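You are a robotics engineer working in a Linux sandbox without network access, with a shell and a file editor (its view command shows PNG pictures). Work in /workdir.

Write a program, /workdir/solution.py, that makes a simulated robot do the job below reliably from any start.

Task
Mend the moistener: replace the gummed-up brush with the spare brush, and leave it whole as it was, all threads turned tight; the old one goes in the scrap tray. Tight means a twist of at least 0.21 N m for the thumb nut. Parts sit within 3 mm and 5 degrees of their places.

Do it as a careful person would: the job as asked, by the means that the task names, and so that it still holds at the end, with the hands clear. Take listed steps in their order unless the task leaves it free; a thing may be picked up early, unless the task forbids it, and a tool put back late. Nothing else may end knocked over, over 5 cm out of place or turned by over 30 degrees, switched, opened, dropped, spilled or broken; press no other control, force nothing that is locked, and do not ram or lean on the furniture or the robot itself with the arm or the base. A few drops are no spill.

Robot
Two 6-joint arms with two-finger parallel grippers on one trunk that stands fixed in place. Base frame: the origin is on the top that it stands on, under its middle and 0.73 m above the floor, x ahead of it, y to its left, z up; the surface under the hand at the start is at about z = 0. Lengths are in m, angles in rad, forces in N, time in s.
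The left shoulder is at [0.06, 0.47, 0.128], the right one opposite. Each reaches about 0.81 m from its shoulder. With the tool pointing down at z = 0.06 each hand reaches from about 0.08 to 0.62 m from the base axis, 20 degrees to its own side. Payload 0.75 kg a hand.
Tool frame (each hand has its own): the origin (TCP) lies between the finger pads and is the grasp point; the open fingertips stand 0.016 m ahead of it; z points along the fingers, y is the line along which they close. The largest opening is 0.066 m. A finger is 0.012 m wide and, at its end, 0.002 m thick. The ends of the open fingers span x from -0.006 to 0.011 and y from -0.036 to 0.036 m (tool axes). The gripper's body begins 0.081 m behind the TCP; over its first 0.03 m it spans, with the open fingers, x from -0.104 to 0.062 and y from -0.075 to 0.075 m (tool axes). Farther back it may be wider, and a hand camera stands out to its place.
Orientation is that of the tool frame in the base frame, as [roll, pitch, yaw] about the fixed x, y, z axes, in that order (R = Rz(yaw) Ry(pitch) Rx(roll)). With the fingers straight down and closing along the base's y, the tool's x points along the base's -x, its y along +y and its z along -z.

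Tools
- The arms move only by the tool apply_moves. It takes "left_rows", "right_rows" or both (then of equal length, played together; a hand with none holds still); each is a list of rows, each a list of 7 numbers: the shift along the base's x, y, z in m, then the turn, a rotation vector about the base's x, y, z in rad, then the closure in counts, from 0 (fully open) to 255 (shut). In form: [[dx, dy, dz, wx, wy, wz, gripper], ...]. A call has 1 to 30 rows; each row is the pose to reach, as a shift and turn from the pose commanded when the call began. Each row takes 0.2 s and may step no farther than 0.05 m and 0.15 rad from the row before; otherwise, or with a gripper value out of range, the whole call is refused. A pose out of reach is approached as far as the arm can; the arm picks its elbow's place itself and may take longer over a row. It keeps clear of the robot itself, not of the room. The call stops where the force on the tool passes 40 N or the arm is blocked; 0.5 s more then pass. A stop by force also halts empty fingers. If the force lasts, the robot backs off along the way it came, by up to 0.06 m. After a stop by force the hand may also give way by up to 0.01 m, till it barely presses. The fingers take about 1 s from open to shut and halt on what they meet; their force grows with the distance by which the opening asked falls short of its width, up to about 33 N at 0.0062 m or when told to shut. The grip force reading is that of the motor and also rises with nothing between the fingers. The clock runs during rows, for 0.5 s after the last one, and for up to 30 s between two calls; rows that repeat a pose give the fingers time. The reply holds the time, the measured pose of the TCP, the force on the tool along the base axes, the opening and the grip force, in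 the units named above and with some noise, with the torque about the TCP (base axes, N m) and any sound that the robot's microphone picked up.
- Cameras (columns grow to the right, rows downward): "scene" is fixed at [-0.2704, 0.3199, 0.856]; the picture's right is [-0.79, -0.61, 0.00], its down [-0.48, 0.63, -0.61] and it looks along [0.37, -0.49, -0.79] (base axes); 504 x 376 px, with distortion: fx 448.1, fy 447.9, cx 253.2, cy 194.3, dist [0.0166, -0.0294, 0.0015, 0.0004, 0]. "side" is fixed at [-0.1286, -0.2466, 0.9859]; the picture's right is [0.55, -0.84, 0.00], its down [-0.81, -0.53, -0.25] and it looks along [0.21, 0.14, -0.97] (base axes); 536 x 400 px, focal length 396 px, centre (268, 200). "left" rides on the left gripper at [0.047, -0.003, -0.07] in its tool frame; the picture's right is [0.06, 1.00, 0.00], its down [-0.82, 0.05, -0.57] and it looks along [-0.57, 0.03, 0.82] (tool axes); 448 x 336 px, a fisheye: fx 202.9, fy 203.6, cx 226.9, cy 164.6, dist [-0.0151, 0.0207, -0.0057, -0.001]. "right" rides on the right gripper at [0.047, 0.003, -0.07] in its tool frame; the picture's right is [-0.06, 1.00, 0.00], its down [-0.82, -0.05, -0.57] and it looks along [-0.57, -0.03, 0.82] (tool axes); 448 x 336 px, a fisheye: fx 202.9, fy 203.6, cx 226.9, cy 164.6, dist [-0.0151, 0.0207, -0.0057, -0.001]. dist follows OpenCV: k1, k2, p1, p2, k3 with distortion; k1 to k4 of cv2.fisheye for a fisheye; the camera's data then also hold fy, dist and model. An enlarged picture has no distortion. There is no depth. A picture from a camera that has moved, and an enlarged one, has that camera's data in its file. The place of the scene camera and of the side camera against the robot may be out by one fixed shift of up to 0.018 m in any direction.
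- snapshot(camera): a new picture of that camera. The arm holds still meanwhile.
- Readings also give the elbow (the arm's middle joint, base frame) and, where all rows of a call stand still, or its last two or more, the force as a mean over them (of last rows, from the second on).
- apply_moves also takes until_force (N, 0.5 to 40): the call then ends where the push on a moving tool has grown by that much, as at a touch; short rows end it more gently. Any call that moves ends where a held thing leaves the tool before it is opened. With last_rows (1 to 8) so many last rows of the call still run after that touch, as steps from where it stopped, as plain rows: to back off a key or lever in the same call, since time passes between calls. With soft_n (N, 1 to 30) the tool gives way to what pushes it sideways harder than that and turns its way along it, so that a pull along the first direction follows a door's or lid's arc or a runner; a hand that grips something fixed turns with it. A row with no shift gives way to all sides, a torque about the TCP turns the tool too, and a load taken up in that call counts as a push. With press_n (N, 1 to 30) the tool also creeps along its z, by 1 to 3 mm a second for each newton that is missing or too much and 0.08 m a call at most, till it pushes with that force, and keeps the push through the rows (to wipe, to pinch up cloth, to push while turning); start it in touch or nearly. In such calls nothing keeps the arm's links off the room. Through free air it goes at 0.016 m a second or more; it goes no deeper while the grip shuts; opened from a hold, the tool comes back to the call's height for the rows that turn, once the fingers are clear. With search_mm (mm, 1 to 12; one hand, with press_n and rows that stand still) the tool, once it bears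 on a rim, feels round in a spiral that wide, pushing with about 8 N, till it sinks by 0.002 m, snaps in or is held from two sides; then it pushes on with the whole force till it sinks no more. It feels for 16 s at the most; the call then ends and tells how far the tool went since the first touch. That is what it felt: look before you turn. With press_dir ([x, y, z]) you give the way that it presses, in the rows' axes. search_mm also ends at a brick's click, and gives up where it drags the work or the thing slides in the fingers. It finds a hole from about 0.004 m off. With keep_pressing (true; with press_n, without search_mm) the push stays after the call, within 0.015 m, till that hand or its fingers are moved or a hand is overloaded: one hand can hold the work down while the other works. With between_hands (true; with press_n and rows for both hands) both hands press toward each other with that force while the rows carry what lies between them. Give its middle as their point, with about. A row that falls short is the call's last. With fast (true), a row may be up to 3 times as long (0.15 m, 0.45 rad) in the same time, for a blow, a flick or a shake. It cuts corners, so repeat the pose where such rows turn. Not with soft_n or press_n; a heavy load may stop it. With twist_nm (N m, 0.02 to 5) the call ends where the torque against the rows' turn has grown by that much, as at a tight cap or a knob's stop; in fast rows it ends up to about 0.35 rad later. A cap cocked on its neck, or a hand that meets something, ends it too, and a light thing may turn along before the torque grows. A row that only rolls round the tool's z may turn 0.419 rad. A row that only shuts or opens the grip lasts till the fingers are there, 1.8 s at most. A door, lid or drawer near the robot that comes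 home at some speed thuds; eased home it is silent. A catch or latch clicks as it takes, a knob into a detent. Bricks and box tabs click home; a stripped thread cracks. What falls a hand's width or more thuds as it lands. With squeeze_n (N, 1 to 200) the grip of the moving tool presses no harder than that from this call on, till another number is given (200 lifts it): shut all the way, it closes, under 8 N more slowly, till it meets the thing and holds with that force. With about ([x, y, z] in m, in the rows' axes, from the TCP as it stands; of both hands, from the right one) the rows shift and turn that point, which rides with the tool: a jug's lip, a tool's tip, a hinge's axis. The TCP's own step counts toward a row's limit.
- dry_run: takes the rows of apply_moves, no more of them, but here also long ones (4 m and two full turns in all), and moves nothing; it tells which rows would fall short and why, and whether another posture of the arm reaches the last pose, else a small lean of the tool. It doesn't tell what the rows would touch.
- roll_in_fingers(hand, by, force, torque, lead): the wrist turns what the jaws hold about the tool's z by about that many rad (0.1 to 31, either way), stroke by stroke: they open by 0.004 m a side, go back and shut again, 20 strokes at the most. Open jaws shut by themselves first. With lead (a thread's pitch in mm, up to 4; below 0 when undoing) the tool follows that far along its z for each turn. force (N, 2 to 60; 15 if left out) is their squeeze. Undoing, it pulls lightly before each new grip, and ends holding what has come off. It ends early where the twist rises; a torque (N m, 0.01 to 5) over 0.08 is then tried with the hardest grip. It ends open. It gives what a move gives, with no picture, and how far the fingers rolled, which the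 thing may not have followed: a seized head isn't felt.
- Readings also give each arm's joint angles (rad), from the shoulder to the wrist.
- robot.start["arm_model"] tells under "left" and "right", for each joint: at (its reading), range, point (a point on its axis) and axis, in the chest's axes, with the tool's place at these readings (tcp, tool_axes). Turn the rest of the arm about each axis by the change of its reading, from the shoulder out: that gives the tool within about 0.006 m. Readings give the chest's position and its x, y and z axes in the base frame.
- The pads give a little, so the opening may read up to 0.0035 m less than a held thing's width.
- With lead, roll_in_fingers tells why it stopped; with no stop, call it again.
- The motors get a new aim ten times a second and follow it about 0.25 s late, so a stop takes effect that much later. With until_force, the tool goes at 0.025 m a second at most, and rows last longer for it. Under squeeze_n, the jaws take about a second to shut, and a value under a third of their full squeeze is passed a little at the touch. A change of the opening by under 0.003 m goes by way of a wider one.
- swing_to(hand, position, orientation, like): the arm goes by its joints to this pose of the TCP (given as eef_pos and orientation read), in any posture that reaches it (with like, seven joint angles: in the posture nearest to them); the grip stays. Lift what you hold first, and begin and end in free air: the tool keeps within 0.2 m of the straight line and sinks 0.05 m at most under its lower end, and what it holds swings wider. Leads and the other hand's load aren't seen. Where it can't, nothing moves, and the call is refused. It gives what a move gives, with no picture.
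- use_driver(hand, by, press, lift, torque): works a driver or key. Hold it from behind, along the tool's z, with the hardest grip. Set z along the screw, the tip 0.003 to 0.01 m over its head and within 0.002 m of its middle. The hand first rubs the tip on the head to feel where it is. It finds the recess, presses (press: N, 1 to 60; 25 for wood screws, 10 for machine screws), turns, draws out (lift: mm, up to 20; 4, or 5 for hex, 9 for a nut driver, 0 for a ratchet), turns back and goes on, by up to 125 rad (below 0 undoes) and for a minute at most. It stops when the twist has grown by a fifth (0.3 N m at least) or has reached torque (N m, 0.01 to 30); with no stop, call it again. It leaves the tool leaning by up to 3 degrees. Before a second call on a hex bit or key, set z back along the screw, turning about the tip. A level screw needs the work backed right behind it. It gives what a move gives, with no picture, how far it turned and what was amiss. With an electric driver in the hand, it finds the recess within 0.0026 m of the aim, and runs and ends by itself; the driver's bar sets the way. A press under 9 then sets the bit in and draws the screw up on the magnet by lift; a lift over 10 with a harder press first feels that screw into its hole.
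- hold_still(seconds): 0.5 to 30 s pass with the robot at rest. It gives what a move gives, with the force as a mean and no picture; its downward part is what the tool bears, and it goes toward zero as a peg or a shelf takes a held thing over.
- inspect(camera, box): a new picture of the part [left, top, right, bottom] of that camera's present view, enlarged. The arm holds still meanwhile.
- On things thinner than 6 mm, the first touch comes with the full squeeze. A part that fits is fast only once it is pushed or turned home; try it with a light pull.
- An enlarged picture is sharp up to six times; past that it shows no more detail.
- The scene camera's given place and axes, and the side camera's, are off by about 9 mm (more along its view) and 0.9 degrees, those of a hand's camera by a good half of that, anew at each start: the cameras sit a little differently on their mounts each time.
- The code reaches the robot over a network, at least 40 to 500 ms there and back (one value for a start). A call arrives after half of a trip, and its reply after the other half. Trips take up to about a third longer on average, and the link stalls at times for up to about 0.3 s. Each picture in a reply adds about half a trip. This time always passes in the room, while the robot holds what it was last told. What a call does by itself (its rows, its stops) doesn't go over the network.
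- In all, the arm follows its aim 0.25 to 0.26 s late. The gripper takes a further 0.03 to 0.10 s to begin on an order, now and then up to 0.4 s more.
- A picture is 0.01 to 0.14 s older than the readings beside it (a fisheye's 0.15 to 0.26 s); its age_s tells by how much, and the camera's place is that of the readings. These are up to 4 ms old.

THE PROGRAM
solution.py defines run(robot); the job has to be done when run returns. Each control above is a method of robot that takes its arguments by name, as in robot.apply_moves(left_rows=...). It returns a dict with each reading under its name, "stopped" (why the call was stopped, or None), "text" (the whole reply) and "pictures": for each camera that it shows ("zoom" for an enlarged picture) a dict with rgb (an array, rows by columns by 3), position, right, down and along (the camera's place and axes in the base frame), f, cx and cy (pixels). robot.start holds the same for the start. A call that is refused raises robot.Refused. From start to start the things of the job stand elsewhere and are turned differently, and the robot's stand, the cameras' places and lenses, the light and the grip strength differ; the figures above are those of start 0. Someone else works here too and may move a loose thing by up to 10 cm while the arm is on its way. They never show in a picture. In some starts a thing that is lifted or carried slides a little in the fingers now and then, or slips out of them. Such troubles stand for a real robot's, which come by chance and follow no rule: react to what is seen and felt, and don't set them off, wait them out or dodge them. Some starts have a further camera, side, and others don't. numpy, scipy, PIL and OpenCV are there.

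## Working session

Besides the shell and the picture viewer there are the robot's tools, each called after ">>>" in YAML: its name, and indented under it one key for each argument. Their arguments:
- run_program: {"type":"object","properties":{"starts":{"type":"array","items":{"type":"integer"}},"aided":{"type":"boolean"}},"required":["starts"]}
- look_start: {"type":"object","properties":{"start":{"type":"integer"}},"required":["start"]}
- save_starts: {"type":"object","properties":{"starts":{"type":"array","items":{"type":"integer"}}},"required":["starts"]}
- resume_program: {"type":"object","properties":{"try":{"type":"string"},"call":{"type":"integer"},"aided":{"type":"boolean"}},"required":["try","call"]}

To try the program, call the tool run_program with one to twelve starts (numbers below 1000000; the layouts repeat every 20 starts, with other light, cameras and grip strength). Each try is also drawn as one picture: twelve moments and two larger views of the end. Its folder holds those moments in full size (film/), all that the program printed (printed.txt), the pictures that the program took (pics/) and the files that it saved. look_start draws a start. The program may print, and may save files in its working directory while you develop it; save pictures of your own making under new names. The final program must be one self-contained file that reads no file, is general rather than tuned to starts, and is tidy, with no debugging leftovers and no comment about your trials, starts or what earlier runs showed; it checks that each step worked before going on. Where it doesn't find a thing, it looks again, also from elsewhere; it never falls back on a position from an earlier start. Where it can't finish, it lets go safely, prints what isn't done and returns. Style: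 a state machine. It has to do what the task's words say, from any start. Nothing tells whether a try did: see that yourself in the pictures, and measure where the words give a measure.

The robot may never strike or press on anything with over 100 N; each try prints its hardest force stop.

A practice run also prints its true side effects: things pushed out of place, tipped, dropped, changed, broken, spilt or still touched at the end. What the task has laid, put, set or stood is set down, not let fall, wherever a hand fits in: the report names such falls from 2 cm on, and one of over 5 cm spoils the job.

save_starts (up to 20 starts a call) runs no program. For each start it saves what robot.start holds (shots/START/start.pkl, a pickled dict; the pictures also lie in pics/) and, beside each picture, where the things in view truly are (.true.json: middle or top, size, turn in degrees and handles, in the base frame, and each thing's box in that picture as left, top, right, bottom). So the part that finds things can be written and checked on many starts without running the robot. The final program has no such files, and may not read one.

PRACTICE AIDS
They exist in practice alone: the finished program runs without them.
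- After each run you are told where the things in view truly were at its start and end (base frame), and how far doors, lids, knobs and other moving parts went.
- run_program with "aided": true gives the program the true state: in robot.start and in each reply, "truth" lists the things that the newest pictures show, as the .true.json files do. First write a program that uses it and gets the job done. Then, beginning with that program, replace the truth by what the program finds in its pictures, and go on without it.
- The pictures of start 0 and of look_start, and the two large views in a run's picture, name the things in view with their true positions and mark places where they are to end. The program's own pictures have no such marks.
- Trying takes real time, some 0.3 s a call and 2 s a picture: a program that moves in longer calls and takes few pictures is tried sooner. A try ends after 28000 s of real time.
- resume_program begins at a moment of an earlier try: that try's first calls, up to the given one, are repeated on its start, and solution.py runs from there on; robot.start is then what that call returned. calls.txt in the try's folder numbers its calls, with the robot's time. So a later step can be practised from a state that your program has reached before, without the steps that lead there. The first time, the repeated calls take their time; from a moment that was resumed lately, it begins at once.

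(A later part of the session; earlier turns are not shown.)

```bash
cd /workdir && grep -n "==\|inserted\|chose\|INJECT\|took\|confirm" runs/020_start6/trace.txt | cut -c1-170 | head -70; ls runs/020_start6 | head -60
```

```text
1:0 == survey real 0 cpu 0
4:11 == search_moistener real 33 cpu 4
6:17 confirm moistener 0.841 [0.259 0.012 0.022] -0.0465 0.0901 [(np.float64(1.0), np.float64(0.09)), (np.float64(0.29), np.float64(0.11)), (np.float64(0.14), np.float64(
7:17 == sweep real 73 cpu 11
10:42 == search_tray real 145 cpu 20
12:48 confirm scrap tray 0.703 [0.234 0.233 0.01 ] 3.13 0.0672 [(1.1, np.float64(0.07)), (1.1, np.float64(0.07)), (0.27, np.float64(0.1))]
14:48 == search_stand real 204 cpu 29
16:55 confirm brush stand 0.732 [ 0.199 -0.211  0.01 ] -0.275 0.0101 [(1.03, np.float64(0.01)), (1.03, np.float64(0.01)), (1.03, np.float64(0.01))]
18:55 == undo_nut_nut real 257 cpu 41
32:112 == park_nut real 386 cpu 45
41:126 == park_plate real 417 cpu 47
42:126 chose keeper plate left 4 1.17 [0.4  0.35 0.  ] 0.786 0
55:147 took keeper plate 0.0115 [ 0.8  0.1 -1.1] [-1.1  3.3 -1.4]
69:169 == scrap_gummed-up real 505 cpu 57
70:169 chose gummed-up brush left 0 0.322 [ 0.234  0.232 -0.006] 3.13 0.0672
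81:188 took gummed-up brush 0.0118 [-1.2  0.3 -2.1] [ 5.5 -0.3  0.5]
95:211 == seat_spare real 580 cpu 63
96:211 chose spare brush right 0 0.395 [ 0.246 -0.003  0.008] 0.000761 0
109:238 took spare brush 0.0118 [-0.074 -0.158 -0.894] [-1.9 -0.5  2.8]
113:244 INJECT ('spare', 'seat', 0.0)
114:246 == search_spare real 638 cpu 69
116:254 confirm spare brush 0.728 [ 0.19  -0.211  0.03 ] 2.85 0.107 [(np.float64(0.41), np.float64(1.56)), (np.float64(0.74), np.float64(0.12)), (np.float64(0.67), np.flo
118:254 == seat_spare real 693 cpu 89
119:254 chose spare brush right 0 0.511 [ 0.246 -0.003  0.008] 0.000761 0
133:280 took spare brush 0.0119 [ 0.4  0.7 -1.1] [-2.7  1.1 -0.5]
161:320 inserted [ 0.2  3.9 -0.4 14.  -1.2 -1.8]
164:326 == seat_plate real 795 cpu 98
165:326 chose keeper plate left 4 0.291 [ 0.246 -0.003  0.038] 0.000761 0
178:352 took keeper plate 0.0116 [ 0.209 -0.205 -0.378] [ 0.5 -2.6 -2.2]
190:376 inserted [ 2.   0.6 43.8 -1.7 -8.3  0.8]
202:396 inserted [ 4.1  1.2 42.7 -5.4 -7.2  3.7]
213:415 inserted [ 0.9  1.1 37.6 -1.1 -5.9  0.6]
223:431 inserted [ 2.4  0.8 40.6 -4.3  0.6  7.3]
230:447 inserted [ -0.1  -1.2  46.6 -21.8  -4.1  -0.9]
240:465 inserted [  1.1  -1.3  49.9 -54.4  -4.3   4.2]
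249:480 inserted [  1.   -1.8  45.9 -33.1  -5.   -2. ]
260:498 inserted [  2.2  -2.4  47.2 -65.7   0.3  -7.5]
273:518 inserted [ -1.8  -1.8  45.6 -59.4  20.1 -11.7]
283:534 inserted [  3.   -0.8  45.8 -48.5  -8.3   6.5]
284:536 == park_plate real 1155 cpu 118
293:550 == seat_plate real 1202 cpu 122
294:550 chose keeper plate left 0 0.474 [ 0.246 -0.003  0.038] 0.000761 0
307:576 took keeper plate 0.0113 [-0.1 -1.5 -0.8] [ 4.9 -2.   6.7]
320:598 inserted [  1.4  -2.5  45.1 -64.1 -10.9  -5.2]
331:617 inserted [  0.8  -1.2  44.1 -30.1 -10.6  -2.1]
340:634 inserted [  0.9  -1.3  45.9 -45.2  16.5   0.5]
351:653 inserted [ 1.5 -0.5 44.6 -9.2 -3.6  5.1]
362:670 inserted [  0.8  -1.   44.5 -20.9  -3.9  -4. ]
372:689 inserted [  2.2  -0.6  44.3 -26.7 -10.3  -2.9]
384:710 inserted [  0.2  -2.1  45.2 -37.7 -10.2   4.7]
395:727 inserted [  1.7  -1.5  44.1 -56.2   3.5   4.2]
404:745 inserted [  0.1  -3.6  46.7 -25.6  -8.5  -4.5]
413:760 inserted [  1.5  -1.2  45.3 -10.5 -10.7   2.6]
414:762 == park_plate real 1529 cpu 143
423:776 == seat_plate real 1552 cpu 144
424:776 chose keeper plate left 0 0.442 [ 0.246 -0.003  0.038] 0.000761 0
437:802 took keeper plate 0.0116 [ 0.205 -0.335 -0.932] [ 2.5  3.4 -0. ]
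448:822 inserted [ -0.1  -1.9  50.2 -61.2   8.1  -3.2]
455:835 inserted [ -0.7  -1.4  51.1 -31.7   0.3  -5. ]
466:855 inserted [  2.7  -1.3  44.5 -40.  -16.7   5.3]
476:874 inserted [  3.7  -4.2  45.6 -23.9 -16.6   4.3]
488:891 inserted [  1.6  -1.5  44.3 -51.5  -7.8   3.3]
499:910 inserted [  2.7  -1.4  45.3 -52.4 -14.4  11.5]
511:929 inserted [  0.9  -2.9  46.4 -24.7  -9.   -7.2]
522:947 inserted [  1.8  -1.8  45.7 -47.7 -12.2  13.5]
532:964 inserted [ -0.1  -1.5  45.2 -18.1  -7.7 -11.2]
543:980 inserted [  4.1  -3.8  45.9 -41.9 -12.4   5.1]
544:982 == park_plate real 1868 cpu 165
552:995 == seat_plate real 1901 cpu 166
553:995 chose keeper plate left 0 0.84 [ 0.246 -0.003  0.038] 0.000761 0
calls.txt
cp_0000_survey.pkl
cp_0011_search_moistener.pkl
cp_0017_sweep.pkl
cp_0042_search_tray.pkl
cp_0048_search_stand.pkl
cp_0055_undo_nut_nut.pkl
cp_0112_park_nut.pkl
cp_0126_park_plate.pkl
cp_0169_scrap_gummed-up.pkl
cp_0211_seat_spare.pkl
cp_0246_search_spare.pkl
cp_0254_seat_spare.pkl
cp_0326_seat_plate.pkl
cp_0536_park_plate.pkl
cp_0550_seat_plate.pkl
cp_0762_park_plate.pkl
cp_0776_seat_plate.pkl
cp_0982_park_plate.pkl
cp_0995_seat_plate.pkl
cp_1210_park_plate.pkl
cp_1221_seat_plate.pkl
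cp_1434_park_plate.pkl
cp_1447_seat_plate.pkl
cp_1665_park_plate.pkl
cp_1680_seat_plate.pkl
cp_1691_search_plate.pkl
cp_1699_seat_plate.pkl
cp_1894_park_plate.pkl
cp_1906_finish_plate.pkl
film
film.png
log.pkl
meas.pkl
pics
printed.txt
solution.py
trace.txt
```

```bash
cd /workdir && sed -n 133,192p runs/020_start6/trace.txt | cut -c1-170; cat vm.py; cat dev.py | head -60
```

```text
280 took spare brush 0.0119 [ 0.4  0.7 -1.1] [-2.7  1.1 -0.5]
281 feel 5.13 6 [-0.265 -0.107  0.   ] [ 0.1  0.5 -6.5] 
282 feel -0.709 0 [0.168 0.044 0.   ] [-1.   0.5 -6.4] 
286 saw spare brush 0.444 [ 0.9 -0.2  1.8] [0.2 1.9 8.9]
289 saw moistener 0.811 [ 0.052 -0.102 -0.39 ] [ 3.   1.2 -0.4]
291 saw spare brush 0.628 [ 0.9 -0.6  9.3] [ 2.5 35.1  5.8]
293 feel 38.8 39.9 [ 0.388 -0.372  0.   ] [ 3.9 10.7  0.5] 
294 feel 35.1 34.8 [ 0.839 -0.596  0.   ] [-2.  -4.5  0.5] 
295 feel 32.9 30.8 [-0.08   0.809  0.   ] [ 6.  13.4  2.9] 
296 feel 27.8 26.8 [-0.401  0.164  0.   ] [ 5.2 13.5  2.8] 
297 feel 22.2 22.8 [-0.114 -0.096  0.   ] [ 5.4 13.7  1.6] 
298 feel 20.5 18.2 [-0.035  0.338  0.   ] [1.4 2.4 4.6] 
299 feel 14.8 14.2 [-0.044  0.215  0.   ] [0.9 2.1 3.6] 
300 feel 10.1 10.2 [0.333 0.827 0.   ] [1.2 2.8 4.3] 
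301 feel 5.5 6.11 [ 0.027 -0.113  0.   ] [1.2 3.6 3.8] 
302 feel 0.117 1.5 [0.312 0.031 0.   ] [-1.7 -4.3  1.6] 
304 saw moistener 0.782 [0.4 1.3 1.9] [ 1.7 -1.4  0.5]
306 saw spare brush 0.672 [-1.   0.4  4.3] [ 7.9 28.7  3.2]
309 feel 37 36.5 [0.904 0.135 0.   ] [1.1 2.9 4.2] 
310 feel 30.6 32.5 [ 0.455 -0.889  0.   ] [-2.5 -3.9  0.7] 
311 feel 26.9 26.6 [-0.977 -0.575  0.   ] [3.5 6.9 2.6] 
312 feel 23.1 22.6 [-0.358  0.428  0.   ] [0.4 2.6 4. ] 
313 feel 18.6 18.6 [ 1.2 -0.4  0. ] [1.3 1.3 3.1] 
314 feel 14.3 14.6 [-0.284 -0.635  0.   ] [0.3 2.9 3.1] 
315 feel 11 10.3 [-0.198  0.123  0.   ] [1.3 2.6 4.9] 
316 feel 9.9 6.34 [0.021 0.044 0.   ] [-0.6 -2.2  9.2] 
317 feel 9.64 2.34 [0.1 2.  0. ] [ 0.2  0.  13. ] 
320 saw spare brush 0.62 [-0.9 -0.1  2.2] [-2.4  0.   4.9]
320 inserted [ 0.2  3.9 -0.4 14.  -1.2 -1.8]
324 saw moistener 0.799 [-0.4 -0.6 -2.4] [-4.1  2.2  0.6]
326 saw spare brush 0.573 [-0.  -1.9 -0.3] [-2.6 14.4 16.7]
326 == seat_plate real 795 cpu 98
326 chose keeper plate left 4 0.291 [ 0.246 -0.003  0.038] 0.000761 0
333 saw moistener 0.729 [ 0.2  1.1 -1.1] [  7.6 -10.1   0.2]
338 saw keeper plate 0.834 [ 0.657 -0.821 -0.203] [ 1.4 -7.4 -4.2]
341 saw keeper plate 0.817 [0.162 0.533 0.494] [-3.2  3.5  2.1]
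343 feel 31.5 32 [-0.448 -0.266 -0.003] [1.7 0.2 4.1] 
344 feel 28.2 27.5 [ 0.038 -0.924  0.006] [ 1.6 -0.5  5.2] 
345 feel 23.9 23.5 [0.651 0.553 0.004] [ 0.6 -1.6  4.3] 
346 feel 18.7 19.5 [ 0.307  0.704 -0.001] [ 1.5 -0.6  5.9] 
347 feel 14.9 14.7 [-0.332  0.301 -0.006] [0.1 0.3 4.3] 
348 feel 9.82 10.7 [ 0.451 -0.304  0.007] [ 1.6 -0.2  4.4] 
349 feel 6.13 5.82 [-0.085  0.128 -0.002] [1.1 0.4 3.8] 
350 feel 1.32 1.82 [-0.344 -0.092 -0.003] [1.  0.3 5.6] 
351 feel 0.00594 0 [-0.572 -0.06  -0.006] [-0.2 -0.5  4.8] 
352 took keeper plate 0.0116 [ 0.209 -0.205 -0.378] [ 0.5 -2.6 -2.2]
353 feel 4.84 6 [ 0.393 -0.357  0.   ] [ 0.5 -0.1 -8.7] 
354 feel 0.595 0 [ 0.335 -0.427  0.   ] [ 0.1  0.2 -9.4] 
357 saw keeper plate 0.832 [ 0.162 -0.022 -0.691] [-8.3  5.5 -3.4]
361 feel 0.933 0 [ 1.4 -1.7  0. ] [-0.4  3.6  5. ] 
363 saw moistener 0.639 [-0.017 -0.05   0.478] [ 2.5 -1.   0.2]
365 saw keeper plate 0.757 [-0.024  0.289 -0.28 ] [-19.6   0.8   9. ]
370 feel 22.9 21.7 [-0.39  -0.206  0.   ] [ 2.3 -7.5  7.2] 
371 feel 19 17.7 [ 0.85  -0.168  0.   ] [ 0.6 -1.8 10.4] 
372 feel 16.1 13.7 [2.  0.7 0. ] [ 1.7 -3.5 16. ] 
373 feel 15.8 12.1 [1.8 0.8 0. ] [ 1.7 -2.1 15.5] 
376 saw keeper plate 0.383 [-0.1 -0.4 -5. ] [-9.9  2.   1.8]
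376 inserted [ 2.   0.6 43.8 -1.7 -8.3  0.8]
379 feel 1.03 0 [0.694 0.188 0.   ] [  5.4 -15.    0.7] 
380 feel 1.2 -1.03 [0.8 1.  0. ] [ 1.2 -6.3  3.3] 
from cal import *
import dev
def meas(run):
    out=[]
    with open(run+'/meas.pkl','rb') as f:
        while True:
            try: out.append(pickle.load(f))
            except EOFError: return out
def unpack(p): return [Solid(*np.split(c.astype(float),2),list(MATERIALS)[m],t) for c,m,t in p]
_R={}
def views_of(run,m):
    R=_R.setdefault(run,None) or Fake(run,0); _R[run]=R
    R.n=m['n']-m['nviews']; w=View(R.snapshot()['pictures'][m['arm']],m['camera'])
    return [w]+[View(R.inspect()['pictures']['zoom'],m['camera'],w) for _ in range(m['nviews']-1)]
def show(run,m,S=1.15):
    sol=unpack(m['solids']); sc=[(unpack(s),p) for s,p in m['scene']]; ims=[]
    for v in views_of(run,m)[:2]:
        im=overlay(v,sol,m['prior'],sc,S,(255,0,255)); im=overlay(v,sol,m['pose'],sc,S,im=im)
        cv2.putText(im,'%s %d %.2f'%(run[-8:],m['n'],m['agreement']),(5,15),0,0.5,(255,255,0)); ims.append(im)
    return ims
if __name__=='__main__':
    run=sys.argv[1]; M={m['n']:m for m in meas(run)}
    ims=[i for n in sys.argv[2:] for i in show(run,M[int(n)],1.5)]
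    save(tile(ims,2))
import json,pickle,glob,os,sys,time
from PIL import Image
def load_src(*names):
    code=''.join(open(f'/workdir/src/{n}.py').read() for n in names)
    open('/tmp/_dev_src.py','w').write(code)
    exec(compile(code,'/tmp/_dev_src.py','exec'),globals())
def pic(path):
    d=json.load(open(path[:-4]+'.json')); d['rgb']=np.array(Image.open(path).convert('RGB')); return d
def readlog(run):
    out=[]
    with open(run+'/log.pkl','rb') as f:
        while True:
            try: out.append(pickle.load(f))
            except EOFError: return out
def save(img,path='/workdir/pics/m.png'):
    Image.fromarray(img).save(path)
def tile(ims,cols):
    h=max(i.shape[0] for i in ims); w=max(i.shape[1] for i in ims); rows=(len(ims)+cols-1)//cols
    W=np.zeros((h*rows,w*cols,3),np.uint8)
    for k,i in enumerate(ims): W[k//cols*h:k//cols*h+i.shape[0],k%cols*w:k%cols*w+i.shape[1]]=i
    return W
def grid(rgb,S=2,step=20,gamma=0.7):
    im=cv2.resize((255*(rgb/255.)**gamma).astype(np.uint8),None,fx=S,fy=S,interpolation=cv2.INTER_CUBIC)
    for x in range(0,rgb.shape[1],step):
        cv2.putText(im,str(x),(int((x+.5)*S)+2,10),0,0.35,(0,255,0))
        for y in range(0,rgb.shape[0],step): cv2.circle(im,(int((x+.5)*S),int((y+.5)*S)),1,(0,255,0),-1)
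    for y in range(0,rgb.shape[0],step): cv2.putText(im,str(y),(0,int((y+.5)*S)),0,0.35,(0,255,0))
    return im
import numpy as np, cv2
np.set_printoptions(precision=4,suppress=True,linewidth=200)
```

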